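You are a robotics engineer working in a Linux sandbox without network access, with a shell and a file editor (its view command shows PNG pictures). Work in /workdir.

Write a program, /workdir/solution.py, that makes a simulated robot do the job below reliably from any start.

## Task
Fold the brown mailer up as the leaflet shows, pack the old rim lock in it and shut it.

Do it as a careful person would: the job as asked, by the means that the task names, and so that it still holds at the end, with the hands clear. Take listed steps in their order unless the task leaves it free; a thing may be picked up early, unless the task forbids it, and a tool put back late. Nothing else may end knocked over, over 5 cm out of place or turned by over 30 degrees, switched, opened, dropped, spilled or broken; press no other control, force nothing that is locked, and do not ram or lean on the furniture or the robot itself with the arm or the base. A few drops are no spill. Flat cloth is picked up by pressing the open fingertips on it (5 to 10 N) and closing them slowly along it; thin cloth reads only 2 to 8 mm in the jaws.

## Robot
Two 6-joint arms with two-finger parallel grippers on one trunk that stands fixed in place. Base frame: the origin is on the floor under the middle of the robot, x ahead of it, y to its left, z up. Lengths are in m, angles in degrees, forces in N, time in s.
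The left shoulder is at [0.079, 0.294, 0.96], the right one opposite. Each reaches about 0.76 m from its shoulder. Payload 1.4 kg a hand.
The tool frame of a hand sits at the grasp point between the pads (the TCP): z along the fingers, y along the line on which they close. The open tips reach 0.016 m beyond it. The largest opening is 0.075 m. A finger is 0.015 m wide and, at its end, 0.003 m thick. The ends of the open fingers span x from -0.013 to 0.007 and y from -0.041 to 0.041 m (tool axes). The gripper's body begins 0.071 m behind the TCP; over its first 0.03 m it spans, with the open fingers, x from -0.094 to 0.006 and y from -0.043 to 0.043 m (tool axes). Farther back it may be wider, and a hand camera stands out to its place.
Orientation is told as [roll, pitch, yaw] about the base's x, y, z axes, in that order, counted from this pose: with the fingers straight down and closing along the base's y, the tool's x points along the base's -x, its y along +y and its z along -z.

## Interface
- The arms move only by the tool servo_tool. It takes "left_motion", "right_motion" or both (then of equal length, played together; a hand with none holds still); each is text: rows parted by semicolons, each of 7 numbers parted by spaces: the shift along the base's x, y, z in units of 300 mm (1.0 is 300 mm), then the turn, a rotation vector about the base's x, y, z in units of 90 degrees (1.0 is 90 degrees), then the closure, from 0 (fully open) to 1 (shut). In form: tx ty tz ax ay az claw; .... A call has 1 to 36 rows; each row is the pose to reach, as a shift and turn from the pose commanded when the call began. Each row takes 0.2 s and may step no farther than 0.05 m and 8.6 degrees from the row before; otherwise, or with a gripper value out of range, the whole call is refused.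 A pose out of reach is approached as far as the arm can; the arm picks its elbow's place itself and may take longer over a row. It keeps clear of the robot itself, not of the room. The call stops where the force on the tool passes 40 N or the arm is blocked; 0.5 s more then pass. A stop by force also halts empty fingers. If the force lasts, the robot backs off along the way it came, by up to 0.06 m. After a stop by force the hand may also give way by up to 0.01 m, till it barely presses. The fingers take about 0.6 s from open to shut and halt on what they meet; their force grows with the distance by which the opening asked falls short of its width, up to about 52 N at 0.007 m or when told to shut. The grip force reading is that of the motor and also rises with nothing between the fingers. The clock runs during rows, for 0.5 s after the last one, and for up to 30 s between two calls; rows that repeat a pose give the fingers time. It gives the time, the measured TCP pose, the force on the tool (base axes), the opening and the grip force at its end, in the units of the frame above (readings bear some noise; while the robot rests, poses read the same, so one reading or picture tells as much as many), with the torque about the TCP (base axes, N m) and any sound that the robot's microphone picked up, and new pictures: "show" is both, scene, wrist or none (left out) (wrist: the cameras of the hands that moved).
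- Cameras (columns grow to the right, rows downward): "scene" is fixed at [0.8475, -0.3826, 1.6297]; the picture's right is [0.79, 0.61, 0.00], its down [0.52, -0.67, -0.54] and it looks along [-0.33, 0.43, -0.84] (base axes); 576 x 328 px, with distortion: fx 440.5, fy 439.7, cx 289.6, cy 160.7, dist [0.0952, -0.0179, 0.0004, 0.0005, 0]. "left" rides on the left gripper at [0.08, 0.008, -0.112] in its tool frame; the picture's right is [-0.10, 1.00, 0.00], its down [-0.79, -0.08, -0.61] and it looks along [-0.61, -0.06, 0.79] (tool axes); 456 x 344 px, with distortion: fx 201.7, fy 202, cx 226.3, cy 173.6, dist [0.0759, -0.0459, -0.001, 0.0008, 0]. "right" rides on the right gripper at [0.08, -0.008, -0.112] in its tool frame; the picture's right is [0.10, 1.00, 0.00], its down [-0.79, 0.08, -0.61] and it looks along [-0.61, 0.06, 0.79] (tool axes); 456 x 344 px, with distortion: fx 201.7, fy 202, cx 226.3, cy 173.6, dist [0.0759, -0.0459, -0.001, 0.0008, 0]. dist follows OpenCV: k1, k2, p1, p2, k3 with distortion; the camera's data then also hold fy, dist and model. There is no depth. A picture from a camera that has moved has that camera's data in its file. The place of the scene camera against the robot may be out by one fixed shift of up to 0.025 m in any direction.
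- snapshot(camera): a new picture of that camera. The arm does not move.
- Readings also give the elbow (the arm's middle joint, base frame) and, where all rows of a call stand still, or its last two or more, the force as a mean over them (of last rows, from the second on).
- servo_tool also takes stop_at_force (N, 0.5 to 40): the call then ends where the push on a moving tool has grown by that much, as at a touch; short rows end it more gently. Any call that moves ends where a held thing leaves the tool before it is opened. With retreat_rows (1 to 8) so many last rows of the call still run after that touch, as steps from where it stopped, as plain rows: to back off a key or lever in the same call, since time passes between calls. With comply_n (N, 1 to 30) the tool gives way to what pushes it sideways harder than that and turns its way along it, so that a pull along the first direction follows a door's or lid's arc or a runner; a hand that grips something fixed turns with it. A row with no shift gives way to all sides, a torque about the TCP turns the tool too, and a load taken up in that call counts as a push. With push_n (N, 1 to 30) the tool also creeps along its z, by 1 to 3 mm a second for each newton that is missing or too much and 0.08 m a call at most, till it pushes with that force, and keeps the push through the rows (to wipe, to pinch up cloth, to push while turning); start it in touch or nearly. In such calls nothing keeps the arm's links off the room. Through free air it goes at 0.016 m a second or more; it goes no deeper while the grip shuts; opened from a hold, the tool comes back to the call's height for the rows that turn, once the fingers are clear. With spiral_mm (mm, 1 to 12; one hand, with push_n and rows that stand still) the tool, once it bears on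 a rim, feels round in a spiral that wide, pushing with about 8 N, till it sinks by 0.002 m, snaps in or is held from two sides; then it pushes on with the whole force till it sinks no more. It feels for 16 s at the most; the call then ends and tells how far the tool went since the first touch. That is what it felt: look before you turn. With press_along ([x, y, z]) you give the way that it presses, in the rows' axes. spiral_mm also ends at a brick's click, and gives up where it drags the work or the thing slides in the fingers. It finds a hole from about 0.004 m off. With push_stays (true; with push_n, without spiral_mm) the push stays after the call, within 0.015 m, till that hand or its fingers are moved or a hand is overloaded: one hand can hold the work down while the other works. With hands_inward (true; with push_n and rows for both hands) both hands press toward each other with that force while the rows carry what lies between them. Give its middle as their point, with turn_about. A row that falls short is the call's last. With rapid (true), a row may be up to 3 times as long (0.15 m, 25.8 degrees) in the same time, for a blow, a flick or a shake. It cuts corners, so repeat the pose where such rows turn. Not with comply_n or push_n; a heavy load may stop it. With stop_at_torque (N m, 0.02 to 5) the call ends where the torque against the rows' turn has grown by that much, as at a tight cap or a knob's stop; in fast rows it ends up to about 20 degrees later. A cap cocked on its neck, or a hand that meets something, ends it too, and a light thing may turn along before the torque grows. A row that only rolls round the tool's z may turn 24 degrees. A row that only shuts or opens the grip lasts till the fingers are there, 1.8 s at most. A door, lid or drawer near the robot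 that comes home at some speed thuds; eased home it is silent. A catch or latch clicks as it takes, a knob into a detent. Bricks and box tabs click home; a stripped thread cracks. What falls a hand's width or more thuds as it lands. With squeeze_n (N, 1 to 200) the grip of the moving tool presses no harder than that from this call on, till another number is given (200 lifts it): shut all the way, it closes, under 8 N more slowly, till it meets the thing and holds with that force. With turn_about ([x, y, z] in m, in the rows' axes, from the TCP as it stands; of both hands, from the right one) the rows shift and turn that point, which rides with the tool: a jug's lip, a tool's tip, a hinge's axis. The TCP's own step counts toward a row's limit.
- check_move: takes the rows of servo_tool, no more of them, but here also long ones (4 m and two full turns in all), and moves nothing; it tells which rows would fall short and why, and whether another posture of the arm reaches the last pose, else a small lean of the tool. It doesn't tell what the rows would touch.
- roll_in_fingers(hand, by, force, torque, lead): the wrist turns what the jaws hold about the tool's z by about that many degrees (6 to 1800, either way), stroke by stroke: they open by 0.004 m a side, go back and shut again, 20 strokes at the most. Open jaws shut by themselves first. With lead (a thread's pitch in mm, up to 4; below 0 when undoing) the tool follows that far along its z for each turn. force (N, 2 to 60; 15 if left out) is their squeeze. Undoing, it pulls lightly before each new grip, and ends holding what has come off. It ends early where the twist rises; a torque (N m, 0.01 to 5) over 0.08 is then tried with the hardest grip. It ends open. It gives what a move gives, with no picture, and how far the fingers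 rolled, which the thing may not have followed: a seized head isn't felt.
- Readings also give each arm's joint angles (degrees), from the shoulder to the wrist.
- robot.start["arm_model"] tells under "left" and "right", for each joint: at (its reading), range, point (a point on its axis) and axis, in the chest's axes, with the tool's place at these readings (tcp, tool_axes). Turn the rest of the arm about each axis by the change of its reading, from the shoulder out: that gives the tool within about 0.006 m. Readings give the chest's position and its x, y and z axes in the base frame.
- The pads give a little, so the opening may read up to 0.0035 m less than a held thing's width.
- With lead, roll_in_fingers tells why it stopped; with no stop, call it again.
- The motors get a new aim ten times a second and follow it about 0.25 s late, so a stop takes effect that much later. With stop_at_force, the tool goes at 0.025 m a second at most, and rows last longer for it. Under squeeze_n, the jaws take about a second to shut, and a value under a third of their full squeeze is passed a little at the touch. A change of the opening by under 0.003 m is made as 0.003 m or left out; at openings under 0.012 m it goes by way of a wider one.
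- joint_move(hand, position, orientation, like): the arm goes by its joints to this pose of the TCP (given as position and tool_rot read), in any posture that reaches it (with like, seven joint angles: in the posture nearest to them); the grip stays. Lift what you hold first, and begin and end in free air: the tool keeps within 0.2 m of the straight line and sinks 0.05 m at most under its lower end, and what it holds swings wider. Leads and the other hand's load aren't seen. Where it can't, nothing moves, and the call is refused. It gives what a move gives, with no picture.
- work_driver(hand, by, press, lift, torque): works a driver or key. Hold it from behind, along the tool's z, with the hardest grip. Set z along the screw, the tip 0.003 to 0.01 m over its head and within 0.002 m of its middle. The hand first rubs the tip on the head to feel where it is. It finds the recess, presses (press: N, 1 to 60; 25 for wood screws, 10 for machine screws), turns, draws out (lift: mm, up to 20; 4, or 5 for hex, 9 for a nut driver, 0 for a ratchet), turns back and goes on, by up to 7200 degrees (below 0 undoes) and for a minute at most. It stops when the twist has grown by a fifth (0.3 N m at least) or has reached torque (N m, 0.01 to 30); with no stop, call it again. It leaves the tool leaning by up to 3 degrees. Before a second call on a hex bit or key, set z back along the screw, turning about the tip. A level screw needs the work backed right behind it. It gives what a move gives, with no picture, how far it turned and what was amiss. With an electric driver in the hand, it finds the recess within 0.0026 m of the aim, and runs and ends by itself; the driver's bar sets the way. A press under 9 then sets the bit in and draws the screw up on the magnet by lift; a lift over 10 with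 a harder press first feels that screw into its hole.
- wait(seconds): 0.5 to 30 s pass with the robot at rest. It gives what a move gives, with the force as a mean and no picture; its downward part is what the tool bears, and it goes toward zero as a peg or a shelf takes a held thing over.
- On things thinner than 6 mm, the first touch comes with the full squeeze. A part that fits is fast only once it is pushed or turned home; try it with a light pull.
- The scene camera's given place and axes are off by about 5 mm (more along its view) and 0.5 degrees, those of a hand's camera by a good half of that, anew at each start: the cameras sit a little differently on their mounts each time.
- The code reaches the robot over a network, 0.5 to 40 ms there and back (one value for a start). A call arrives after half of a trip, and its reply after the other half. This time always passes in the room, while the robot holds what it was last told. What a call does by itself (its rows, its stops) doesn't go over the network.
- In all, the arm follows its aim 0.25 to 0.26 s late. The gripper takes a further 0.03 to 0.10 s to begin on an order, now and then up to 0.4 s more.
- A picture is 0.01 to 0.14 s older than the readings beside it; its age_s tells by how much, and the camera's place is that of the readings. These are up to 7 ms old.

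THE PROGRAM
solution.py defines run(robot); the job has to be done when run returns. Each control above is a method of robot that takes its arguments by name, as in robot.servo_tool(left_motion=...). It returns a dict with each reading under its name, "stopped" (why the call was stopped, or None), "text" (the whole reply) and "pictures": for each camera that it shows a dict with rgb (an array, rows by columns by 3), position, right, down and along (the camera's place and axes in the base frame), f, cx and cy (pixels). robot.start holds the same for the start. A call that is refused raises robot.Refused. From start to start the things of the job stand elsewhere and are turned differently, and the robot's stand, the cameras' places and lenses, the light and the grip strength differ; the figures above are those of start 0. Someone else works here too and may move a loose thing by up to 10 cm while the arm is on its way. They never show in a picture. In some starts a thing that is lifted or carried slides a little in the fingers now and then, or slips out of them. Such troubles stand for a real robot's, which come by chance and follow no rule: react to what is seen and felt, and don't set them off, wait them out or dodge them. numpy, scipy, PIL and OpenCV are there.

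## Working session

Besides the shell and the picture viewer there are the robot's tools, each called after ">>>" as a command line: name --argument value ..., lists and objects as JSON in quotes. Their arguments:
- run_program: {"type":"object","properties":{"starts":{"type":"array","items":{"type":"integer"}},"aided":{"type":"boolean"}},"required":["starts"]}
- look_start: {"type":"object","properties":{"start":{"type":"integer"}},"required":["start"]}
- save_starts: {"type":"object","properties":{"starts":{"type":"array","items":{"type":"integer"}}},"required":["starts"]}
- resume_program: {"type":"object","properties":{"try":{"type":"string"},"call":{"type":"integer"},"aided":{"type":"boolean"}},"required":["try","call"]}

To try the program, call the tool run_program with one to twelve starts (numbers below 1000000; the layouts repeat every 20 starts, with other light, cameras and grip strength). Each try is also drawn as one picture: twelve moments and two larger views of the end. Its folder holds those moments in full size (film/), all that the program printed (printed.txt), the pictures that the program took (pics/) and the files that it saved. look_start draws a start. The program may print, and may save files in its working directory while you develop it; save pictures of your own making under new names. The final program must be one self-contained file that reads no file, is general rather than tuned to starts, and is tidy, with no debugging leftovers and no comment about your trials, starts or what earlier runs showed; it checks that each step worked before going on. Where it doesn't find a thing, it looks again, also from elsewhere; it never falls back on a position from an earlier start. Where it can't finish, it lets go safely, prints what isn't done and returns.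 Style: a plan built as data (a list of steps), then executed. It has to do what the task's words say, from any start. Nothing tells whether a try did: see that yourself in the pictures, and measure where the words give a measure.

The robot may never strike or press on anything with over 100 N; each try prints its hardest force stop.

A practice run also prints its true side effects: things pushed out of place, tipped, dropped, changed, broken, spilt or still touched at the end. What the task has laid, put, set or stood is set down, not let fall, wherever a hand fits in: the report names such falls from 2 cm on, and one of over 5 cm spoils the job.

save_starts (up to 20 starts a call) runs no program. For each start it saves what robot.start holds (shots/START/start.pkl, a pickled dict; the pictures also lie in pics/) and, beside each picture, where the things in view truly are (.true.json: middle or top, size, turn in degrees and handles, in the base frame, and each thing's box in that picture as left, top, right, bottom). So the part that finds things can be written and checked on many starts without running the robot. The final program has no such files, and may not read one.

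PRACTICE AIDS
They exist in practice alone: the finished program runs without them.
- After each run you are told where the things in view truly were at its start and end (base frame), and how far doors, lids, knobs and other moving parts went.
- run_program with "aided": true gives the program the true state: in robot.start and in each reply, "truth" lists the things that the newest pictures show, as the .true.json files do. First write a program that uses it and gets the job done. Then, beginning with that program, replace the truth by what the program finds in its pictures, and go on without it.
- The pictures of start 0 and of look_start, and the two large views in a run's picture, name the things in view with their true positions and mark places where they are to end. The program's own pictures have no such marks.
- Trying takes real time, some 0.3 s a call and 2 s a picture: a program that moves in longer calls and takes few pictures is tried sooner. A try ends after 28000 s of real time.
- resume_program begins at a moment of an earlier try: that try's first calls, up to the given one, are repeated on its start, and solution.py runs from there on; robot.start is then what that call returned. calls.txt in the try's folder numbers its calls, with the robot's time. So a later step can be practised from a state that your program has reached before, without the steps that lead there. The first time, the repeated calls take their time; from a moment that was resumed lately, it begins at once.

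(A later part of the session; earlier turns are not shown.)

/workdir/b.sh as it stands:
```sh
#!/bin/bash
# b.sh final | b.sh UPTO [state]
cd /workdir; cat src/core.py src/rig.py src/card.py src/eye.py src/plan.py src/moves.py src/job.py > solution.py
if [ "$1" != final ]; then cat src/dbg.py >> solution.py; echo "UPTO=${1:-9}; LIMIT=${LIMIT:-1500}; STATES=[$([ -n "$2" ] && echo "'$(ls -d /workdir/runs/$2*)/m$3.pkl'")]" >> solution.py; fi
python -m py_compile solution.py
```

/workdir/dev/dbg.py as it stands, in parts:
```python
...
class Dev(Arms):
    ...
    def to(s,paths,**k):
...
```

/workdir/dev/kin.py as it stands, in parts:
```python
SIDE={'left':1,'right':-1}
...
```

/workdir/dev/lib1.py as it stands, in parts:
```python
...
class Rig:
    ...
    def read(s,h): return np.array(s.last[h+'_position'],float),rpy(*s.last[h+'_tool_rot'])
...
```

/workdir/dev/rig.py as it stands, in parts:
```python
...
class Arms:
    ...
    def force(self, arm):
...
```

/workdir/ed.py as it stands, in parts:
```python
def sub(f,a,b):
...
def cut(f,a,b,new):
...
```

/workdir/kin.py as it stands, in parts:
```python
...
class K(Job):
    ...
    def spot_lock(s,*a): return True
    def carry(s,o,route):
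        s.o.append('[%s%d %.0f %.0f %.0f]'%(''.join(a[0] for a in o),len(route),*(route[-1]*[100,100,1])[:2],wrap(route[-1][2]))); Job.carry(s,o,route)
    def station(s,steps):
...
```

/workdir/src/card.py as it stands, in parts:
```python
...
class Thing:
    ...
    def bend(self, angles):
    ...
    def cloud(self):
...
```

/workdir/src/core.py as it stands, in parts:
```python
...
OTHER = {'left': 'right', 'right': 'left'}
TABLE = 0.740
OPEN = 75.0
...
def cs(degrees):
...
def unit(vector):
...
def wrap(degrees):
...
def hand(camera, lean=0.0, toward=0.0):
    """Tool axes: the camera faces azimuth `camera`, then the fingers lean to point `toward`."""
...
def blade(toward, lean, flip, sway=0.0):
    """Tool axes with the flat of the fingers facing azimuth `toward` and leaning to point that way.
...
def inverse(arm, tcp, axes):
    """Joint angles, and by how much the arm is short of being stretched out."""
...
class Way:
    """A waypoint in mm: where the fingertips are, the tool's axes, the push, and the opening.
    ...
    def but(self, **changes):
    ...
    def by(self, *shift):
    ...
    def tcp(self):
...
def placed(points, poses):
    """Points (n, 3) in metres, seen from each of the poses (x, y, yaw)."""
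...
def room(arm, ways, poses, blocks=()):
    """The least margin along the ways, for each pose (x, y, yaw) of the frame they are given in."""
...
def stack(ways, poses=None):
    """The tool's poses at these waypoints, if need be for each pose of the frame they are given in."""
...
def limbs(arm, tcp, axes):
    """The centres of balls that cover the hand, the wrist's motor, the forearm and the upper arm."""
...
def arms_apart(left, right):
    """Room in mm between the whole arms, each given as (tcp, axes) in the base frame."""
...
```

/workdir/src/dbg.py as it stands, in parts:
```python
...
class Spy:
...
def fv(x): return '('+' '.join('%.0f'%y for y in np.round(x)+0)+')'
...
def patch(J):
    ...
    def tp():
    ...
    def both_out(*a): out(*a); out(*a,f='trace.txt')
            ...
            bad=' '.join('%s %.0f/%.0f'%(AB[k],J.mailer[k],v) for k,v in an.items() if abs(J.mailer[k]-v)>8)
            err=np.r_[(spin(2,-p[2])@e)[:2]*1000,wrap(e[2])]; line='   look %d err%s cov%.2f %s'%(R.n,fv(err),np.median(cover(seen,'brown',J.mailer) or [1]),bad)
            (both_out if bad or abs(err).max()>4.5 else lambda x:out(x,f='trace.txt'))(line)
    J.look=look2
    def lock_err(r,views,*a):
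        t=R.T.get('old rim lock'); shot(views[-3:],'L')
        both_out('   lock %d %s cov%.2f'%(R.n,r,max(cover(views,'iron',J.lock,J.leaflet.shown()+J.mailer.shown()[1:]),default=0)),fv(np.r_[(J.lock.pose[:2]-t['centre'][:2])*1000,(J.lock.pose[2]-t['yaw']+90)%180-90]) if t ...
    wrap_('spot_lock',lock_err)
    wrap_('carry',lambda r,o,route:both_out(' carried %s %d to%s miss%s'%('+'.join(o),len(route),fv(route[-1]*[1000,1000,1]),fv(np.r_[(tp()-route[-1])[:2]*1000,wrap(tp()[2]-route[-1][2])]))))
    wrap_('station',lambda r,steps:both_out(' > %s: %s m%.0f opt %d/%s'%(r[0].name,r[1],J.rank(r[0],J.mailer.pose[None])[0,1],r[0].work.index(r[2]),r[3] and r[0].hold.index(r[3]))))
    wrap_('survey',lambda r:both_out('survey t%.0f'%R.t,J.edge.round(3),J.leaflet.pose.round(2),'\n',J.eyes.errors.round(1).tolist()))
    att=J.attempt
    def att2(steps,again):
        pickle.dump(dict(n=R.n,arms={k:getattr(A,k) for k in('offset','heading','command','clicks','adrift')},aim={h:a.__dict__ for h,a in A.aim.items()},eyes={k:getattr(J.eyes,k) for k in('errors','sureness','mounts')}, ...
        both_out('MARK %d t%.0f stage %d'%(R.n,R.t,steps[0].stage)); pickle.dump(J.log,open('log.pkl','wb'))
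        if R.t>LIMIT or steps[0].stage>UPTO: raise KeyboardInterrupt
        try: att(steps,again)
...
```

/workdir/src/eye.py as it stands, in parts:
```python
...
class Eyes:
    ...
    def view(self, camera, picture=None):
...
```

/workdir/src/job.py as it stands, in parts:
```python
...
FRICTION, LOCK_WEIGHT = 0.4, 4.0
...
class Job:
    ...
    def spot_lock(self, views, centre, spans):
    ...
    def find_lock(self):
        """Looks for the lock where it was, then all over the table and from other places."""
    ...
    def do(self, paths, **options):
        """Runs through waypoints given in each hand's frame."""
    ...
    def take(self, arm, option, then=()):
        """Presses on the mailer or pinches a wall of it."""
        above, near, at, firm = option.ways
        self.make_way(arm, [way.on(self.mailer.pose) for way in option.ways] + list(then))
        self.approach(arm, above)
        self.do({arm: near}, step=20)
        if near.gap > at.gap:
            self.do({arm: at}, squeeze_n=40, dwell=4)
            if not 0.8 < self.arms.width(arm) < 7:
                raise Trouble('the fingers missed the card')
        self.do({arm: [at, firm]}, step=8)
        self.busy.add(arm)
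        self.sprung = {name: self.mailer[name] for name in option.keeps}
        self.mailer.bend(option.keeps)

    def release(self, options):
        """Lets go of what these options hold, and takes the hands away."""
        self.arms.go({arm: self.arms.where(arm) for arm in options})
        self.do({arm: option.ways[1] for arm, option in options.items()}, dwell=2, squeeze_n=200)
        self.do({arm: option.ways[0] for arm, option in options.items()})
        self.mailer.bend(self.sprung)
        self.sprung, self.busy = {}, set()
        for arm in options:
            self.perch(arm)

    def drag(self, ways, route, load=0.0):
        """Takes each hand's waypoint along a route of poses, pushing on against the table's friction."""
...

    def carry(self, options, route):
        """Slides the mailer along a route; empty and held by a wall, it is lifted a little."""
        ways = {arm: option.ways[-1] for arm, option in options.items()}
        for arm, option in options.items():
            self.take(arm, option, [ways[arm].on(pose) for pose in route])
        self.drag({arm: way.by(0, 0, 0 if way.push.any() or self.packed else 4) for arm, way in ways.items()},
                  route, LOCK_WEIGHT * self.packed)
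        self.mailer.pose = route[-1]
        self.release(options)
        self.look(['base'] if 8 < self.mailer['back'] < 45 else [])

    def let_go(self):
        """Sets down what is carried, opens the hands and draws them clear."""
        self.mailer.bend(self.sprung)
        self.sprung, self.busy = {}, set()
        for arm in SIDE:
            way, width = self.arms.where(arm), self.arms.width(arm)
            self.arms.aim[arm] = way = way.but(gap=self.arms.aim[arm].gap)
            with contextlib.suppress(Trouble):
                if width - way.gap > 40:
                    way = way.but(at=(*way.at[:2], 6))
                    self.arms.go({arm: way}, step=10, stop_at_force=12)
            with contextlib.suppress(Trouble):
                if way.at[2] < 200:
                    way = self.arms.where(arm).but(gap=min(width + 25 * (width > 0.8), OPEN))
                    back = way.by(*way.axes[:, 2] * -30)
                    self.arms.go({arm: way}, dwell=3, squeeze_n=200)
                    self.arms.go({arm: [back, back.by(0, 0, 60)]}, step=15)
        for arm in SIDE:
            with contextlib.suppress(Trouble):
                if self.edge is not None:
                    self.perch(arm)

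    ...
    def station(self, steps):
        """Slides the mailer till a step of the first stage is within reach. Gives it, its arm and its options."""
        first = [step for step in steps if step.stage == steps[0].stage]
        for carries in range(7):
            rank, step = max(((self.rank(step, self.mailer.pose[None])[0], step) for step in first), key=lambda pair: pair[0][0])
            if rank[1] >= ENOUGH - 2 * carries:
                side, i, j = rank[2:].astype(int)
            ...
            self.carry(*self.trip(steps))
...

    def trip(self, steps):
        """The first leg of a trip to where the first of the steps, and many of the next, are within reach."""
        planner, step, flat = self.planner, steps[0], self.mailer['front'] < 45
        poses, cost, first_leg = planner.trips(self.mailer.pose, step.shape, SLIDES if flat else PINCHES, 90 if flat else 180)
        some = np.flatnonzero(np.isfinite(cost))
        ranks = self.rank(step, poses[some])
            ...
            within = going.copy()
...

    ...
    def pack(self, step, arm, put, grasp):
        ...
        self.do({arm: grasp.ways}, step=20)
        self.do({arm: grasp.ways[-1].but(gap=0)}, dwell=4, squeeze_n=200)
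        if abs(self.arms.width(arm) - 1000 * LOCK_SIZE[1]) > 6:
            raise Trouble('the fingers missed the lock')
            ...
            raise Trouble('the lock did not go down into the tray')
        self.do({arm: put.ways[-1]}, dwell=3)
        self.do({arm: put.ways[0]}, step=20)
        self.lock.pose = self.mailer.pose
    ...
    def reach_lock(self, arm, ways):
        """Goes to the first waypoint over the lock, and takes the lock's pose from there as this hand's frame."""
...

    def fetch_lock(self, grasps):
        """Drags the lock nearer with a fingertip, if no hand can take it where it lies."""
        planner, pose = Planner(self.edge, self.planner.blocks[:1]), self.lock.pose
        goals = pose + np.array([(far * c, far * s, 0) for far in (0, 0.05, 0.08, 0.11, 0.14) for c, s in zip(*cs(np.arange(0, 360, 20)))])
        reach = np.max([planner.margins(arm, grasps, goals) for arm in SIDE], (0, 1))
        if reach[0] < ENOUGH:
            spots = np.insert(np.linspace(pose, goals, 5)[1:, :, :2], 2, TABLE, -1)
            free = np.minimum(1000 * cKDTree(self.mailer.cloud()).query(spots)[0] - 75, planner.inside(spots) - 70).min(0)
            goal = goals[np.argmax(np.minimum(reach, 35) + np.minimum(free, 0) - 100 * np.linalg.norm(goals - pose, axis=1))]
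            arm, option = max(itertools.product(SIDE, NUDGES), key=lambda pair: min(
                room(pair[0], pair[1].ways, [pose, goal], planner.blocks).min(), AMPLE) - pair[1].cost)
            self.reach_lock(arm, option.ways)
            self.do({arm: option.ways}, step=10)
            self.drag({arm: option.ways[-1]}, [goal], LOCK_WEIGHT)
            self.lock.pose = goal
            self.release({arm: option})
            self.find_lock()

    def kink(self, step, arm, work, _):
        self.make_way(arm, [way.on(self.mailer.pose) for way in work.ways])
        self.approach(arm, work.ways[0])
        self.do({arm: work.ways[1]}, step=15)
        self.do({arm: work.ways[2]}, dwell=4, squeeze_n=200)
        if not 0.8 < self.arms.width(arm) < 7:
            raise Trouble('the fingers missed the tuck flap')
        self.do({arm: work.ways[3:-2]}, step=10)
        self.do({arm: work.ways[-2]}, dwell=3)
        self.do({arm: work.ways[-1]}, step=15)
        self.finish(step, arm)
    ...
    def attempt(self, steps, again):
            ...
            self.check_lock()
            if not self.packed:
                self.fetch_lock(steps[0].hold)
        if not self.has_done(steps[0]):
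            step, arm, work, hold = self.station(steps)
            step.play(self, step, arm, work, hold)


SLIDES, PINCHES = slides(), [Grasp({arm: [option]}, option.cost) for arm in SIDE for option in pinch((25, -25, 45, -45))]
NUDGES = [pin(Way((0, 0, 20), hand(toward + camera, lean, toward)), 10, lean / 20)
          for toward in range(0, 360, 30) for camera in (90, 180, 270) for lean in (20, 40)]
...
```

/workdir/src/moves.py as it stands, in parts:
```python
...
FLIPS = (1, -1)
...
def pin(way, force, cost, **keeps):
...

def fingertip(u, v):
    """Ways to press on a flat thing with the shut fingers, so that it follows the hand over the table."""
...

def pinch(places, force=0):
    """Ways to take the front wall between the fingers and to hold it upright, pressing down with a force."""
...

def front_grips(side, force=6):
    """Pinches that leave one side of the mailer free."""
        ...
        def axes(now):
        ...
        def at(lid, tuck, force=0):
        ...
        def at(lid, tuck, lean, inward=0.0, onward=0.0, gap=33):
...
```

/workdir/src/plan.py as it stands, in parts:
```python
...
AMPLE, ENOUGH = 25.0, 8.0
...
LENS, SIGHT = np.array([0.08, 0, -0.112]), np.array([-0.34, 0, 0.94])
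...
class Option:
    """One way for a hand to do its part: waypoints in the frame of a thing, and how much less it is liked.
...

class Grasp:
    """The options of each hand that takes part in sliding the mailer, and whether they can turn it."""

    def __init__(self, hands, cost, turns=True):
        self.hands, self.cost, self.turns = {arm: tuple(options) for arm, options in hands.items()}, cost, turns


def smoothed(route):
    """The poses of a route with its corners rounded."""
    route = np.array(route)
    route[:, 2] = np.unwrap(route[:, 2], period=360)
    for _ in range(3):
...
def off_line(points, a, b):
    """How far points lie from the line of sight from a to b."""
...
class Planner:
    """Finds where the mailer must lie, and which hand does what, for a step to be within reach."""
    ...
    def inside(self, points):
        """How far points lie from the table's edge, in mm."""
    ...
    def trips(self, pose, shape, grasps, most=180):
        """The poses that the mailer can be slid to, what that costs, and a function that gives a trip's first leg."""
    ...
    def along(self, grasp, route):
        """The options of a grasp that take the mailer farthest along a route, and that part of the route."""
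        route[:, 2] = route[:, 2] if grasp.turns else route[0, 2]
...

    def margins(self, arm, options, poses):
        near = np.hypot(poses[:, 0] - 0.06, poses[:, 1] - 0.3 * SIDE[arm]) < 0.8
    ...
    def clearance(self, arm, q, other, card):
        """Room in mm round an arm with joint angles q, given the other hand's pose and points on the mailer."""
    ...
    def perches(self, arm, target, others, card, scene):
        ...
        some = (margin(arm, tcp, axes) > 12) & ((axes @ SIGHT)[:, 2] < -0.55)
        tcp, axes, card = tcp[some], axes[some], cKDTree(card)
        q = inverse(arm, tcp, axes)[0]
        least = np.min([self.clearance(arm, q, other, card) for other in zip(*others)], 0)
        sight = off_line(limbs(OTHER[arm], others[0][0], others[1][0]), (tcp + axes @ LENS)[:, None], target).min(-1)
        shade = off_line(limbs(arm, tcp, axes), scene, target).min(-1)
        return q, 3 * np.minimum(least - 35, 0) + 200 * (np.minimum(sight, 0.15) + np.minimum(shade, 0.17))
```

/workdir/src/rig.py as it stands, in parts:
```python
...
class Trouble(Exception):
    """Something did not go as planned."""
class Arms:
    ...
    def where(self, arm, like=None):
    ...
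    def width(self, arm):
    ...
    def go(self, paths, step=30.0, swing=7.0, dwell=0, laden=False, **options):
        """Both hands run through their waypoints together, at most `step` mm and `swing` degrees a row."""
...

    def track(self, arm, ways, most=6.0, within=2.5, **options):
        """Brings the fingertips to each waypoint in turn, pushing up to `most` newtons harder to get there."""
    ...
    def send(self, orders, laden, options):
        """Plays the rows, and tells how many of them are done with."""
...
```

```bash
cd /workdir && cat > e1.py <<'E'
from ed import *
# grip helper
sub('rig.py','''    def track(self, arm''','''    def grip(self, arm, gap, force=200):
        """Moves only the fingers, till they come to rest. Tells their opening."""
        self.aim[arm] = self.aim[arm].but(gap=gap)
        for _ in range(4):
            before = self.width(arm)
            self.send({arm: [(*self.command[arm], 1 - gap / OPEN)]}, False, {'squeeze_n': force})
            if abs(self.width(arm) - before) < 0.7 or abs(self.width(arm) - gap) < 3.5:
                break
        return self.width(arm)

    def track(self, arm''')
cut('job.py','''        if near.gap > at.gap:''','''        self.do({arm: [at, firm]}, step=8)''','''        if near.gap > at.gap and not 0.8 < self.arms.grip(arm, 0, 40) < 7:
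            raise Trouble('the fingers missed the card')
''')
cut('job.py','''        self.arms.go({arm: self.arms.where(arm) for arm in options})''','''        self.mailer.bend(self.sprung)''','''        self.arms.go({arm: self.arms.where(arm) for arm in options})
        for arm, option in options.items():
            if option.ways[1].gap:
                self.arms.grip(arm, option.ways[1].gap)
        self.do({arm: option.ways[1::-1] for arm, option in options.items()})
''')
sub('job.py','''                    way = self.arms.where(arm).but(gap=min(width + 25 * (width > 0.8), OPEN))
                    back = way.by(*way.axes[:, 2] * -30)
                    self.arms.go({arm: way}, dwell=3, squeeze_n=200)
''','''                    self.arms.go({arm: self.arms.where(arm)})
                    self.arms.grip(arm, min(width + 25 * (width > 0.8), OPEN))
                    back = self.arms.aim[arm].by(*way.axes[:, 2] * -30)
''')
sub('job.py','''        self.do({arm: grasp.ways[-1].but(gap=0)}, dwell=4, squeeze_n=200)
        if abs(self.arms.width(arm) - 1000 * LOCK_SIZE[1]) > 6:''','''        if abs(self.arms.grip(arm, 0) - 1000 * LOCK_SIZE[1]) > 6:''')
sub('job.py','''        self.do({arm: put.ways[-1]}, dwell=3)
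''','''        self.arms.grip(arm, put.ways[-1].gap)
''')
sub('job.py','''        self.do({arm: work.ways[2]}, dwell=4, squeeze_n=200)
        if not 0.8 < self.arms.width(arm) < 7:''','''        if not 0.8 < self.arms.grip(arm, 0) < 7:''')
sub('job.py','''        self.do({arm: work.ways[3:-2]}, step=10)
        self.do({arm: work.ways[-2]}, dwell=3)
''','''        self.do({arm: work.ways[3:-2]}, step=10)
        self.arms.grip(arm, work.ways[-2].gap)
''')
# pinch
cut('moves.py','def pinch(','def front_grips','''def pinch(places, force=0, lowest=15):
    """Ways to take the front wall between the fingers and to hold it upright, pressing down with a force."""
    options = []
    for u, flip, (sway, z) in itertools.product(places, FLIPS, ((10, 15), (30, 15), (-10, 15), (-20, 28), (42, 28))):
        z = max(z, lowest)
        breadth = (48 - z) * np.tan(np.radians([-max(sway, 0), 45 - sway])) + (-7, 5)
        if np.abs(u + flip * breadth).max() < 74:
            way = Way((u, FRONT, z), blade(90, 0, flip, sway))
            wide, cost = way.but(gap=OPEN), abs(sway - 15) / 10 + (z - lowest) / 3
            options.append(Option([wide.by(0, 0, 90 - z), wide, way, way.but(push=(0, 0, -force))], cost, front=90))
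    return options


def tows(lowest):
    return [Grasp({arm: [option]}, option.cost) for arm in SIDE for option in pinch((25, -25, 45, -45), 0, lowest)]


''')
cut('moves.py','def fingertip(','def pinch(','''def fingertip(u, v, force=8):
    """Ways to press on a flat thing with the shut fingers, so that it follows the hand over the table."""
    return [pin(Way((u, v, 3), hand(camera, sway, camera + 180)), force, abs(sway - 15) / 10)
            for camera in range(0, 360, 45) for sway in (10, 30, 45, -15)]


def slides():
    """One hand only shifts the flat blank; it takes two, far apart, to turn it. It lags behind the fingers."""
    left, right, lid, middle = fingertip(-120, 0), fingertip(120, 0), fingertip(0, 160), fingertip(0, 0, 12)
    pairs = (left, right), (lid, right), (left, lid), (lid, middle), (middle, lid)
    return ([Grasp({arm: options}, 2, False, (0.78, 0.78, 1)) for arm in SIDE for options in (middle, lid)]
            + [Grasp(dict(zip(SIDE, pair)), 2 + k, True, (0.75, 0.75, 0.62)) for k, pair in enumerate(pairs)])


''')
cut('plan.py','class Grasp:','def smoothed','''class Grasp:
    """The options of each hand that takes part in sliding the mailer, and whether they can turn it.

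    The mailer `follows` this share of the hands' way along x, along y and in yaw."""

    def __init__(self, hands, cost, turns=True, follows=(1, 1, 1)):
        self.hands = {arm: tuple(options) for arm, options in hands.items()}
        self.cost, self.turns, self.follows = cost, turns, follows


''')
cut('plan.py','''        """The options of a grasp that take''','''    def margins(''','''        """The options of a grasp that take the mailer farthest along a route, the hands' route, and where it gets to."""
        route[:, 2] = route[:, 2] if grasp.turns else route[0, 2]
        route = np.array([np.interp(np.arange(0, len(route) - 0.9, 0.5), range(len(route)), line) for line in route.T]).T
        led = route[0] + (route - route[0]) / grasp.follows
        tips = [options[0].ways[-1].point for options in grasp.hands.values()]
        slip = 1000 * np.linalg.norm(placed(tips, led) - placed(tips, route), axis=-1).max(-1)
        holds = [[(option, margins) for option, margins in zip(options, self.holds(arm, options, led))]
                 for arm, options in grasp.hands.items()]
        ranked = []
        for options, margins in (zip(*choice) for choice in itertools.product(*holds)):
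            least = np.where(slip < 36, np.min(margins, 0), -99)
            if len(options) > 1 and least[0] > -5:
                ends = (stack(option.ways[::3], led) for option in options)
                least = np.minimum(least, arms_apart(*ends).min(-1))
            least = np.minimum.accumulate(np.minimum(least, AMPLE))
            ranked.append((5 * (least > 0).sum() + least.mean() - sum(option.cost for option in options), options, least))
        _, options, least = max(ranked, key=lambda entry: entry[0])
        last = max((least > -3).sum() - 1, 1)
        return dict(zip(grasp.hands, options)), led[last:0:-2][::-1], route[last]

''')
sub('job.py','def carry(self, options, route):','def carry(self, options, route, end):')
sub('job.py','''        self.mailer.pose = route[-1]
''','''        self.mailer.pose = end
''')
sub('job.py','''        planner, step, flat = self.planner, steps[0], self.mailer['front'] < 45
        poses, cost, first_leg = planner.trips(self.mailer.pose, step.shape, SLIDES if flat else PINCHES, 90 if flat else 180)
''','''        if not self.packed:
            self.spot_lock([self.eyes.view(camera) for camera in CAMERAS], self.lock.pose, (0.12, 0.12, 85))
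        planner, step, flat = self.planner, steps[0], self.mailer['front'] < 45
        grasps = SLIDES if flat else HIGH_TOWS if self.packed else TOWS
        poses, cost, first_leg = planner.trips(self.mailer.pose, step.shape, grasps, 90 if flat else 180)
''')
cut('job.py','SLIDES, PINCHES =','NUDGES =','''SLIDES, TOWS, HIGH_TOWS = slides(), tows(15), tows(31)
''')
sub('job.py','for carries in range(7):','for carries in range(10):')
sub('job.py','ENOUGH - 2 * carries:','min(ENOUGH, 14 - 2 * carries):')
# perches: the mailer's walls hide things
sub('plan.py','''        tcp, axes, card = tcp[some], axes[some], cKDTree(card)
        q = inverse(arm, tcp, axes)[0]
        least = np.min([self.clearance(arm, q, other, card) for other in zip(*others)], 0)
        sight = off_line(limbs(OTHER[arm], others[0][0], others[1][0]), (tcp + axes @ LENS)[:, None], target).min(-1)
        shade = off_line(limbs(arm, tcp, axes), scene, target).min(-1)
        return q, 3 * np.minimum(least - 35, 0) + 200 * (np.minimum(sight, 0.15) + np.minimum(shade, 0.17))''',
'''        tcp, axes, tall = tcp[some], axes[some], card[card[:, 2] > target[2] + 0.04]
        q, lens = inverse(arm, tcp, axes)[0], (tcp + axes @ LENS)[:, None]
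        least = np.min([self.clearance(arm, q, other, cKDTree(card)) for other in zip(*others)], 0)
        sight = off_line(limbs(OTHER[arm], others[0][0], others[1][0]), lens, target).min(-1, initial=0.15)
        shade = off_line(limbs(arm, tcp, axes), scene, target).min(-1, initial=0.17)
        screen = off_line(tall, lens, target).min(-1, initial=0.05) * (target[2] == TABLE)
        return q, 3 * np.minimum(least - 35, 0) + 200 * (sight + shade + 4 * screen)''')
cut('job.py','''    def fetch_lock(''','''    def kink(''','''    def fetch_lock(self, grasps):
        """Drags the lock nearer with a fingertip, a little at a time, while no hand can take it where it lies."""
        planner = Planner(self.edge, self.planner.blocks[:1])
        shifts = np.array([(far * c, far * s, 0) for far in (0, 0.05, 0.08, 0.11, 0.14) for c, s in zip(*cs(np.arange(0, 360, 20)))])
        for _ in range(6):
            pose = self.lock.pose
            reach = np.max([planner.margins(arm, grasps, pose + shifts) for arm in SIDE], (0, 1))
            if reach[0] >= ENOUGH:
                return
            spots = np.insert(np.linspace(pose, pose + shifts, 5)[1:, :, :2], 2, TABLE, -1)
            free = np.minimum(1000 * cKDTree(self.mailer.cloud()).query(spots)[0] - 75, planner.inside(spots) - 70).min(0)
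            best = np.argmax(np.minimum(reach, 35) + np.minimum(free, 0) - 100 * np.linalg.norm(shifts, axis=1))
            goal = pose + 0.06 * unit(shifts[best])
            arm, option = max(itertools.product(SIDE, NUDGES), key=lambda pair: min(
                room(pair[0], pair[1].ways, [pose, goal], planner.blocks).min(), AMPLE) - pair[1].cost)
            self.reach_lock(arm, option.ways)
            self.do({arm: option.ways}, step=10)
            self.drag({arm: option.ways[-1]}, [goal], LOCK_WEIGHT)
            self.lock.pose = goal
            self.release({arm: option})
            self.find_lock()

''')
sub('dbg.py','''lambda r,o,route:both_out(' carried %s %d to%s miss%s'%('+'.join(o),len(route),fv(route[-1]*[1000,1000,1]),fv(np.r_[(tp()-route[-1])[:2]*1000,wrap(tp()[2]-route[-1][2])]))))''',
'''lambda r,o,route,end:both_out(' carried %s %d to%s miss%s'%('+'.join(h+fv(x.ways[-1].at) for h,x in o.items()),len(route),fv(end*[1000,1000,1]),fv(np.r_[(tp()-end)[:2]*1000,wrap(tp()[2]-end[2])]))))''')
E
python e1.py && python - <<'E'
s=open('/workdir/kin.py').read()
s=s.replace("def carry(s,o,route):","def carry(s,o,route,end):").replace("*(route[-1]*[100,100,1])[:2],wrap(route[-1][2]))); Job.carry(s,o,route)","*(end*[100,100,1])[:2],wrap(end[2]))); Job.carry(s,o,route,end)")
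open('/workdir/kin.py','w').write(s)
E
cat kall.sh; time python kin.py 3 0
```

```text
export OMP_NUM_THREADS=1 OPENBLAS_NUM_THREADS=1; python kin.py 0 1 2 3 4 5 6 7 8 9 > /tmp/k0.txt 2>&1 & python kin.py 10 11 12 13 14 15 16 17 18 19 > /tmp/k1.txt 2>&1; wait; cat /tmp/k0.txt /tmp/k1.txt | sed 's/calls.*//'
3 [lr2 38 -1 -39] [l6 33 -11 -39] !c-10 1r25 2r25 3l15 [r13 46 1 -84] 4r25 4l24 4r22 4l22 5r25 5l25 6r14 [l7 38 9 -99] 7l25 7r17 8r25 9r25 | t589 cpu46 calls260 looks48
0 [lr4 42 -2 -38] 1r20 2r20 3l20 [l5 47 -2 -83] 4r25 4l25 4r25 4l25 5r25 5l25 fetch173 [l12 35 13 -98] 6l25 7r20 7l13 8r25 9r25 | t584 cpu38 calls267 looks46
real	1m24.513s
user	1m17.624s
sys	0m1.754s
```

```bash
cd /workdir && sed -i 's/^        tcp, axes, tall = tcp\[some\], axes\[some\], card\[card\[:, 2\] > target\[2\] + 0.04\]/        tcp, axes, tall, card = tcp[some], axes[some], card[card[:, 2] > target[2] + 0.04], cKDTree(card)/; s/self.clearance(arm, q, other, cKDTree(card)) for other/self.clearance(arm, q, other, card) for other/' src/plan.py && ./b.sh 9
```

```text
(no output)
```

>>> run_program --starts '[3,9,0,2]' --aided true

```text
start 3: the program ran to its end; ended at 668 s after 386 calls; force stops 0; side effects: none; picture: runs/065_start3/film.png
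truly, at the start (base frame, m): brown mailer middle [0.392, -0.008, 0.741], turned -16.0 degrees; old rim lock middle [0.588, -0.172, 0.75], turned 35.0 degrees; brown mailer inside top [0.393, -0.004, 0.743], turned -16.0 degrees; brown mailer front wall middle [0.373, -0.078, 0.741], turned to 0.0 degrees (shut 90.0, open 0.0); brown mailer left back ear middle [0.31, 0.09, 0.741], turned to 0.0 degrees (shut 90.0, open 0.0); brown mailer left inner wall middle [0.232, 0.037, 0.741], turned to 0.0 degrees (shut 90.0, open 0.0); brown mailer left wall top middle [0.258, 0.03, 0.741], turned to -0.0 degrees (shut 90.0, open 0.0); brown mailer left outer wall middle [0.284, 0.023, 0.741], turned to -0.0 degrees (shut 90.0, open 0.0); brown mailer left front ear middle [0.271, -0.048, 0.741], turned to -0.0 degrees (shut 90.0, open 0.0); brown mailer right front ear middle [0.475, -0.106, 0.741], turned to -0.0 degrees (shut 90.0, open 0.0); brown mailer left lid wing middle [0.341, 0.159, 0.741], turned to 0.0 degrees (shut 90.0, open 0.0); brown mailer back wall middle [0.412, 0.063, 0.741], turned to -0.0 degrees (shut 90.0, open 0.0); brown mailer lid middle [0.432, 0.132, 0.741], turned to -0.0 degrees (shut 90.0, open 0.0); brown mailer right outer wall middle [0.501, -0.038, 0.741], turned to -0.0 degrees (shut 90.0, open 0.0); brown mailer right wall top middle [0.527, -0.045, 0.741], turned to 0.0 degrees (shut 90.0, open 0.0); brown mailer tuck flap middle [0.45, 0.198, 0.741], turned to -0.0 degrees (shut 90.0, open 0.0)
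truly, at the end (base frame, m): brown mailer middle [0.495, -0.016, 0.741], turned -90.0 degrees; old rim lock middle [0.589, -0.172, 0.75], turned 35.0 degrees; brown mailer inside top [0.499, -0.016, 0.743], turned -90.0 degrees; brown mailer left lid wing middle [0.571, 0.078, 0.833], turned to 0.1 degrees (shut 90.0, open 0.0); brown mailer left front ear middle [0.453, 0.071, 0.771], turned to 83.9 degrees (shut 90.0, open 0.0); brown mailer left back ear middle [0.526, 0.071, 0.767], turned to 85.0 degrees (shut 90.0, open 0.0); brown mailer left wall top middle [0.495, 0.124, 0.742], turned to 1.1 degrees (shut 90.0, open 0.0); brown mailer left inner wall middle [0.495, 0.15, 0.744], turned to 0.5 degrees (shut 90.0, open 0.0); brown mailer left outer wall middle [0.495, 0.097, 0.742], turned to 0.9 degrees (shut 90.0, open 0.0); brown mailer tuck flap middle [0.6, -0.016, 0.894], turned to 1.2 degrees (shut 90.0, open 0.0); brown mailer lid middle [0.571, -0.016, 0.832], turned to -18.0 degrees (shut 90.0, open 0.0); brown mailer front wall middle [0.434, -0.016, 0.762], turned to 60.7 degrees (shut 90.0, open 0.0); brown mailer right front ear middle [0.453, -0.104, 0.771], turned to 82.0 degrees (shut 90.0, open 0.0); brown mailer back wall middle [0.548, -0.016, 0.765], turned to 82.7 degrees (shut 90.0, open 0.0); brown mailer right inner wall middle [0.495, -0.149, 0.793], turned to 22.6 degrees (shut 90.0, open 0.0); brown mailer right wall top middle [0.495, -0.148, 0.766], turned to 43.0 degrees (shut 90.0, open 0.0)
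truly, parts that move: brown mailer front wall turns from 90 (shut) to 0 (open) degrees: 0 at the start, 0 to 107.5 on the way, 60.7 at the end; brown mailer left back ear turns from 90 (shut) to 0 (open) degrees: 0 at the start, -45.7 to 145.4 on the way, 85 at the end; brown mailer left inner wall turns from 90 (shut) to 0 (open) degrees: 0 at the start, 0 to 0.5 on the way, 0.5 at the end; brown mailer left wall top turns from 90 (shut) to 0 (open) degrees: -0 at the start, -0 to 1.7 on the way, 1.1 at the end; brown mailer left outer wall turns from 90 (shut) to 0 (open) degrees: -0 at the start, -0 to 11 on the way, 0.9 at the end; brown mailer left front ear turns from 90 (shut) to 0 (open) degrees: -0 at the start, -0 to 148.3 on the way, 83.9 at the end; brown mailer right front ear turns from 90 (shut) to 0 (open) degrees: -0 at the start, -1.5 to 150.6 on the way, 82 at the end; brown mailer left lid wing turns from 90 (shut) to 0 (open) degrees: 0 at the start, 0 to 0.1 on the way, 0.1 at the end
raise the back wall: stopped in row 36 (left hand): the arm was blocked (hand on something outside); the commanded pose is now the measured one

start 9: the program ran to its end; ended at 119 s after 64 calls; force stops 0; side effects: none; picture: runs/065_start9/film.png
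truly, at the start (base frame, m): brown mailer middle [0.371, 0.319, 0.741], turned 46.0 degrees; old rim lock middle [0.599, 0.306, 0.75], turned 164.0 degrees; brown mailer inside top [0.368, 0.322, 0.743], turned 46.0 degrees; brown mailer left back ear middle [0.245, 0.294, 0.741], turned to 0.0 degrees (shut 90.0, open 0.0); brown mailer left outer wall middle [0.292, 0.239, 0.741], turned to -0.0 degrees (shut 90.0, open 0.0); brown mailer left lid wing middle [0.2, 0.354, 0.741], turned to 0.0 degrees (shut 90.0, open 0.0); brown mailer left wall top middle [0.273, 0.219, 0.741], turned to -0.0 degrees (shut 90.0, open 0.0); brown mailer back wall middle [0.318, 0.37, 0.741], turned to -0.0 degrees (shut 90.0, open 0.0); brown mailer left inner wall middle [0.254, 0.2, 0.741], turned to 0.0 degrees (shut 90.0, open 0.0); brown mailer lid middle [0.267, 0.421, 0.741], turned to -0.0 degrees (shut 90.0, open 0.0); brown mailer left front ear middle [0.348, 0.193, 0.741], turned to -0.0 degrees (shut 90.0, open 0.0); brown mailer tuck flap middle [0.218, 0.468, 0.741], turned to -0.0 degrees (shut 90.0, open 0.0); brown mailer front wall middle [0.423, 0.268, 0.741], turned to 0.0 degrees (shut 90.0, open 0.0); brown mailer right back ear middle [0.393, 0.445, 0.741], turned to 0.0 degrees (shut 90.0, open 0.0); brown mailer right lid wing middle [0.332, 0.489, 0.741], turned to 0.0 degrees (shut 90.0, open 0.0); brown mailer right outer wall middle [0.449, 0.399, 0.741], turned to -0.0 degrees (shut 90.0, open 0.0)
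truly, at the end (base frame, m): brown mailer middle [0.343, 0.27, 0.741], turned 43.0 degrees; old rim lock middle [0.599, 0.306, 0.75], turned 164.0 degrees; brown mailer inside top [0.34, 0.273, 0.743], turned 43.0 degrees; brown mailer front wall middle [0.393, 0.217, 0.742], turned to 0.1 degrees (shut 90.0, open 0.0); brown mailer left outer wall middle [0.261, 0.193, 0.742], turned to 0.0 degrees (shut 90.0, open 0.0); brown mailer left front ear middle [0.315, 0.145, 0.742], turned to 0.0 degrees (shut 90.0, open 0.0); brown mailer back wall middle [0.292, 0.324, 0.741], turned to -0.0 degrees (shut 90.0, open 0.0); brown mailer left wall top middle [0.241, 0.174, 0.742], turned to -0.0 degrees (shut 90.0, open 0.0); brown mailer left back ear middle [0.216, 0.25, 0.742], turned to 0.1 degrees (shut 90.0, open 0.0); brown mailer lid middle [0.243, 0.376, 0.742], turned to 0.0 degrees (shut 90.0, open 0.0); brown mailer left inner wall middle [0.222, 0.156, 0.742], turned to -0.0 degrees (shut 90.0, open 0.0); brown mailer right front ear middle [0.469, 0.291, 0.742], turned to 0.0 degrees (shut 90.0, open 0.0); brown mailer right outer wall middle [0.424, 0.348, 0.742], turned to 0.0 degrees (shut 90.0, open 0.0); brown mailer tuck flap middle [0.196, 0.426, 0.742], turned to 0.0 degrees (shut 90.0, open 0.0); brown mailer left lid wing middle [0.174, 0.312, 0.742], turned to 0.0 degrees (shut 90.0, open 0.0); brown mailer right lid wing middle [0.31, 0.441, 0.742], turned to 0.0 degrees (shut 90.0, open 0.0)
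truly, parts that move: brown mailer left back ear turns from 90 (shut) to 0 (open) degrees: 0 at the start, 0 to 0.1 on the way, 0.1 at the end; brown mailer left outer wall turns from 90 (shut) to 0 (open) degrees: -0 at the start, -0 to -0 on the way, 0 at the end; brown mailer left lid wing turns from 90 (shut) to 0 (open) degrees: 0 at the start, 0 to 0 on the way, 0 at the end; brown mailer left wall top turns from 90 (shut) to 0 (open) degrees: -0 at the start, -0 to -0 on the way, -0 at the end; brown mailer back wall turns from 90 (shut) to 0 (open) degrees: -0 at the start, -0 to -0 on the way, -0 at the end; brown mailer left inner wall turns from 90 (shut) to 0 (open) degrees: 0 at the start, 0 to 0 on the way, -0 at the end; brown mailer lid turns from 90 (shut) to 0 (open) degrees: -0 at the start, -0 to -0 on the way, 0 at the end; brown mailer left front ear turns from 90 (shut) to 0 (open) degrees: -0 at the start, -0 to -0 on the way, 0 at the end
break the back crease: stopped in row 6 (right hand): the arm was blocked (hand on something outside); the commanded pose is now the measured one

start 0: the program ran to its end; ended at 649 s after 372 calls; force stops 0; side effects: lock mailer flap is still touched; picture: runs/065_start0/film.png
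truly, at the start (base frame, m): brown mailer middle [0.443, 0.029, 0.741], turned -53.0 degrees; old rim lock middle [0.684, -0.074, 0.75], turned -79.0 degrees; brown mailer inside top [0.447, 0.031, 0.743], turned -53.0 degrees; brown mailer left inner wall middle [0.344, 0.162, 0.741], turned to 0.0 degrees (shut 90.0, open 0.0); brown mailer left wall top middle [0.36, 0.14, 0.741], turned to -0.0 degrees (shut 90.0, open 0.0); brown mailer left outer wall middle [0.376, 0.119, 0.741], turned to -0.0 degrees (shut 90.0, open 0.0); brown mailer left back ear middle [0.438, 0.157, 0.741], turned to 0.0 degrees (shut 90.0, open 0.0); brown mailer left front ear middle [0.322, 0.07, 0.741], turned to -0.0 degrees (shut 90.0, open 0.0); brown mailer left lid wing middle [0.504, 0.192, 0.741], turned to 0.0 degrees (shut 90.0, open 0.0); brown mailer back wall middle [0.502, 0.073, 0.741], turned to -0.0 degrees (shut 90.0, open 0.0); brown mailer front wall middle [0.385, -0.015, 0.741], turned to 0.0 degrees (shut 90.0, open 0.0); brown mailer lid middle [0.56, 0.116, 0.741], turned to -0.0 degrees (shut 90.0, open 0.0); brown mailer tuck flap middle [0.615, 0.156, 0.741], turned to -0.0 degrees (shut 90.0, open 0.0); brown mailer right back ear middle [0.565, -0.013, 0.741], turned to 0.0 degrees (shut 90.0, open 0.0); brown mailer right outer wall middle [0.511, -0.062, 0.741], turned to -0.0 degrees (shut 90.0, open 0.0); brown mailer right front ear middle [0.449, -0.1, 0.741], turned to -0.0 degrees (shut 90.0, open 0.0)
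truly, at the end (base frame, m): brown mailer middle [0.539, 0.005, 0.742], turned -82.0 degrees; old rim lock middle [0.712, 0.02, 0.75], turned -80.0 degrees; brown mailer inside top [0.543, 0.006, 0.743], turned -82.0 degrees; brown mailer tuck flap middle [0.634, 0.019, 0.896], turned to -1.0 degrees (shut 90.0, open 0.0); brown mailer lid middle [0.607, 0.015, 0.834], turned to -23.4 degrees (shut 90.0, open 0.0); brown mailer left lid wing middle [0.594, 0.108, 0.834], turned to 0.1 degrees (shut 90.0, open 0.0); brown mailer right lid wing middle [0.621, -0.078, 0.834], turned to 0.0 degrees (shut 90.0, open 0.0); brown mailer back wall middle [0.588, 0.012, 0.766], turned to 90.1 degrees (shut 90.0, open 0.0); brown mailer left wall top middle [0.527, 0.09, 0.789], turned to 94.3 degrees (shut 90.0, open 0.0); brown mailer right wall top middle [0.551, -0.079, 0.79], turned to 90.5 degrees (shut 90.0, open 0.0); brown mailer left inner wall middle [0.528, 0.086, 0.766], turned to 84.9 degrees (shut 90.0, open 0.0); brown mailer left outer wall middle [0.527, 0.093, 0.766], turned to 89.4 degrees (shut 90.0, open 0.0); brown mailer right inner wall middle [0.551, -0.075, 0.766], turned to 88.7 degrees (shut 90.0, open 0.0); brown mailer right outer wall middle [0.552, -0.082, 0.766], turned to 89.4 degrees (shut 90.0, open 0.0); brown mailer front wall middle [0.49, -0.001, 0.765], turned to 89.5 degrees (shut 90.0, open 0.0); mailer leaflet middle [0.769, 0.282, 0.873], turned -31.0 degrees
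truly, parts that move: brown mailer left inner wall turns from 90 (shut) to 0 (open) degrees: 0 at the start, 0 to 111.7 on the way, 84.9 at the end; brown mailer left wall top turns from 90 (shut) to 0 (open) degrees: -0 at the start, -0 to 94.3 on the way, 94.3 at the end; brown mailer left outer wall turns from 90 (shut) to 0 (open) degrees: -0 at the start, -0 to 90.4 on the way, 89.4 at the end; brown mailer left back ear turns from 90 (shut) to 0 (open) degrees: 0 at the start, -75.2 to 144.1 on the way, 89.4 at the end; brown mailer left front ear turns from 90 (shut) to 0 (open) degrees: -0 at the start, -0 to 154.7 on the way, 89.4 at the end; brown mailer left lid wing turns from 90 (shut) to 0 (open) degrees: 0 at the start, 0 to 0.1 on the way, 0.1 at the end; brown mailer back wall turns from 90 (shut) to 0 (open) degrees: -0 at the start, -0 to 159.7 on the way, 90.1 at the end; brown mailer front wall turns from 90 (shut) to 0 (open) degrees: 0 at the start, 0 to 91.6 on the way, 89.5 at the end
fold the left back ear in: a pose was out of reach

start 2: the program ran to its end; ended at 513 s after 308 calls; force stops 0; side effects: none; picture: runs/065_start2/film.png
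truly, at the start (base frame, m): brown mailer middle [0.259, 0.288, 0.741], turned -19.0 degrees; old rim lock middle [0.532, 0.282, 0.75], turned 160.0 degrees; brown mailer inside top [0.261, 0.291, 0.743], turned -19.0 degrees; brown mailer lid middle [0.308, 0.425, 0.741], turned to -0.0 degrees (shut 90.0, open 0.0); brown mailer back wall middle [0.284, 0.357, 0.741], turned to -0.0 degrees (shut 90.0, open 0.0); brown mailer left lid wing middle [0.219, 0.457, 0.741], turned to 0.0 degrees (shut 90.0, open 0.0); brown mailer left back ear middle [0.183, 0.391, 0.741], turned to 0.0 degrees (shut 90.0, open 0.0); brown mailer right front ear middle [0.335, 0.184, 0.741], turned to -0.0 degrees (shut 90.0, open 0.0); brown mailer tuck flap middle [0.331, 0.489, 0.741], turned to -0.0 degrees (shut 90.0, open 0.0); brown mailer front wall middle [0.235, 0.219, 0.741], turned to 0.0 degrees (shut 90.0, open 0.0); brown mailer right lid wing middle [0.397, 0.394, 0.741], turned to 0.0 degrees (shut 90.0, open 0.0); mailer leaflet middle [0.258, 0.642, 0.873], turned -6.0 degrees; brown mailer left outer wall middle [0.153, 0.325, 0.741], turned to -0.0 degrees (shut 90.0, open 0.0); brown mailer right back ear middle [0.383, 0.32, 0.741], turned to 0.0 degrees (shut 90.0, open 0.0); brown mailer left wall top middle [0.127, 0.334, 0.741], turned to -0.0 degrees (shut 90.0, open 0.0); brown mailer left inner wall middle [0.102, 0.343, 0.741], turned to 0.0 degrees (shut 90.0, open 0.0)
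truly, at the end (base frame, m): brown mailer middle [0.351, 0.251, 0.741], turned -36.0 degrees; old rim lock middle [0.551, 0.267, 0.75], turned 176.0 degrees; brown mailer inside top [0.353, 0.254, 0.743], turned -36.0 degrees; brown mailer front wall middle [0.31, 0.193, 0.752], turned to 26.7 degrees (shut 90.0, open 0.0); brown mailer right front ear middle [0.397, 0.132, 0.751], turned to -1.4 degrees (shut 90.0, open 0.0); brown mailer lid middle [0.408, 0.331, 0.799], turned to 76.4 degrees (shut 90.0, open 0.0); brown mailer left front ear middle [0.224, 0.256, 0.752], turned to 0.1 degrees (shut 90.0, open 0.0); brown mailer back wall middle [0.394, 0.31, 0.747], turned to 12.0 degrees (shut 90.0, open 0.0); brown mailer right outer wall middle [0.443, 0.186, 0.742], turned to 0.0 degrees (shut 90.0, open 0.0); brown mailer left outer wall middle [0.26, 0.316, 0.742], turned to 0.0 degrees (shut 90.0, open 0.0); brown mailer tuck flap middle [0.418, 0.345, 0.86], turned to -50.8 degrees (shut 90.0, open 0.0); brown mailer right lid wing middle [0.485, 0.276, 0.8], turned to -1.3 degrees (shut 90.0, open 0.0); brown mailer right wall top middle [0.465, 0.17, 0.742], turned to 0.2 degrees (shut 90.0, open 0.0); brown mailer left lid wing middle [0.332, 0.386, 0.8], turned to -1.2 degrees (shut 90.0, open 0.0); brown mailer left wall top middle [0.237, 0.332, 0.742], turned to 0.2 degrees (shut 90.0, open 0.0); brown mailer right back ear middle [0.479, 0.248, 0.746], turned to -0.4 degrees (shut 90.0, open 0.0)
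truly, parts that move: brown mailer lid turns from 90 (shut) to 0 (open) degrees: -0 at the start, -0 to 140.2 on the way, 76.4 at the end; brown mailer back wall turns from 90 (shut) to 0 (open) degrees: -0 at the start, -0.1 to 64 on the way, 12 at the end; brown mailer left lid wing turns from 90 (shut) to 0 (open) degrees: 0 at the start, -10.1 to 0.1 on the way, -1.2 at the end; brown mailer left back ear turns from 90 (shut) to 0 (open) degrees: 0 at the start, 0 to 0.1 on the way, 0.1 at the end; brown mailer right front ear turns from 90 (shut) to 0 (open) degrees: -0 at the start, -2.6 to -0 on the way, -1.4 at the end; brown mailer tuck flap turns from 90 (shut) to 0 (open) degrees: -0 at the start, -89 to -0 on the way, -50.8 at the end; brown mailer front wall turns from 90 (shut) to 0 (open) degrees: 0 at the start, 0 to 61.9 on the way, 26.7 at the end; brown mailer right lid wing turns from 90 (shut) to 0 (open) degrees: 0 at the start, -4.5 to 0.1 on the way, -1.3 at the end
fold the left back ear in: the fingers missed the card
fold the left back ear in: stopped in row 6 (right hand): the arm was blocked (hand on something outside); the commanded pose is now the measured one
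```

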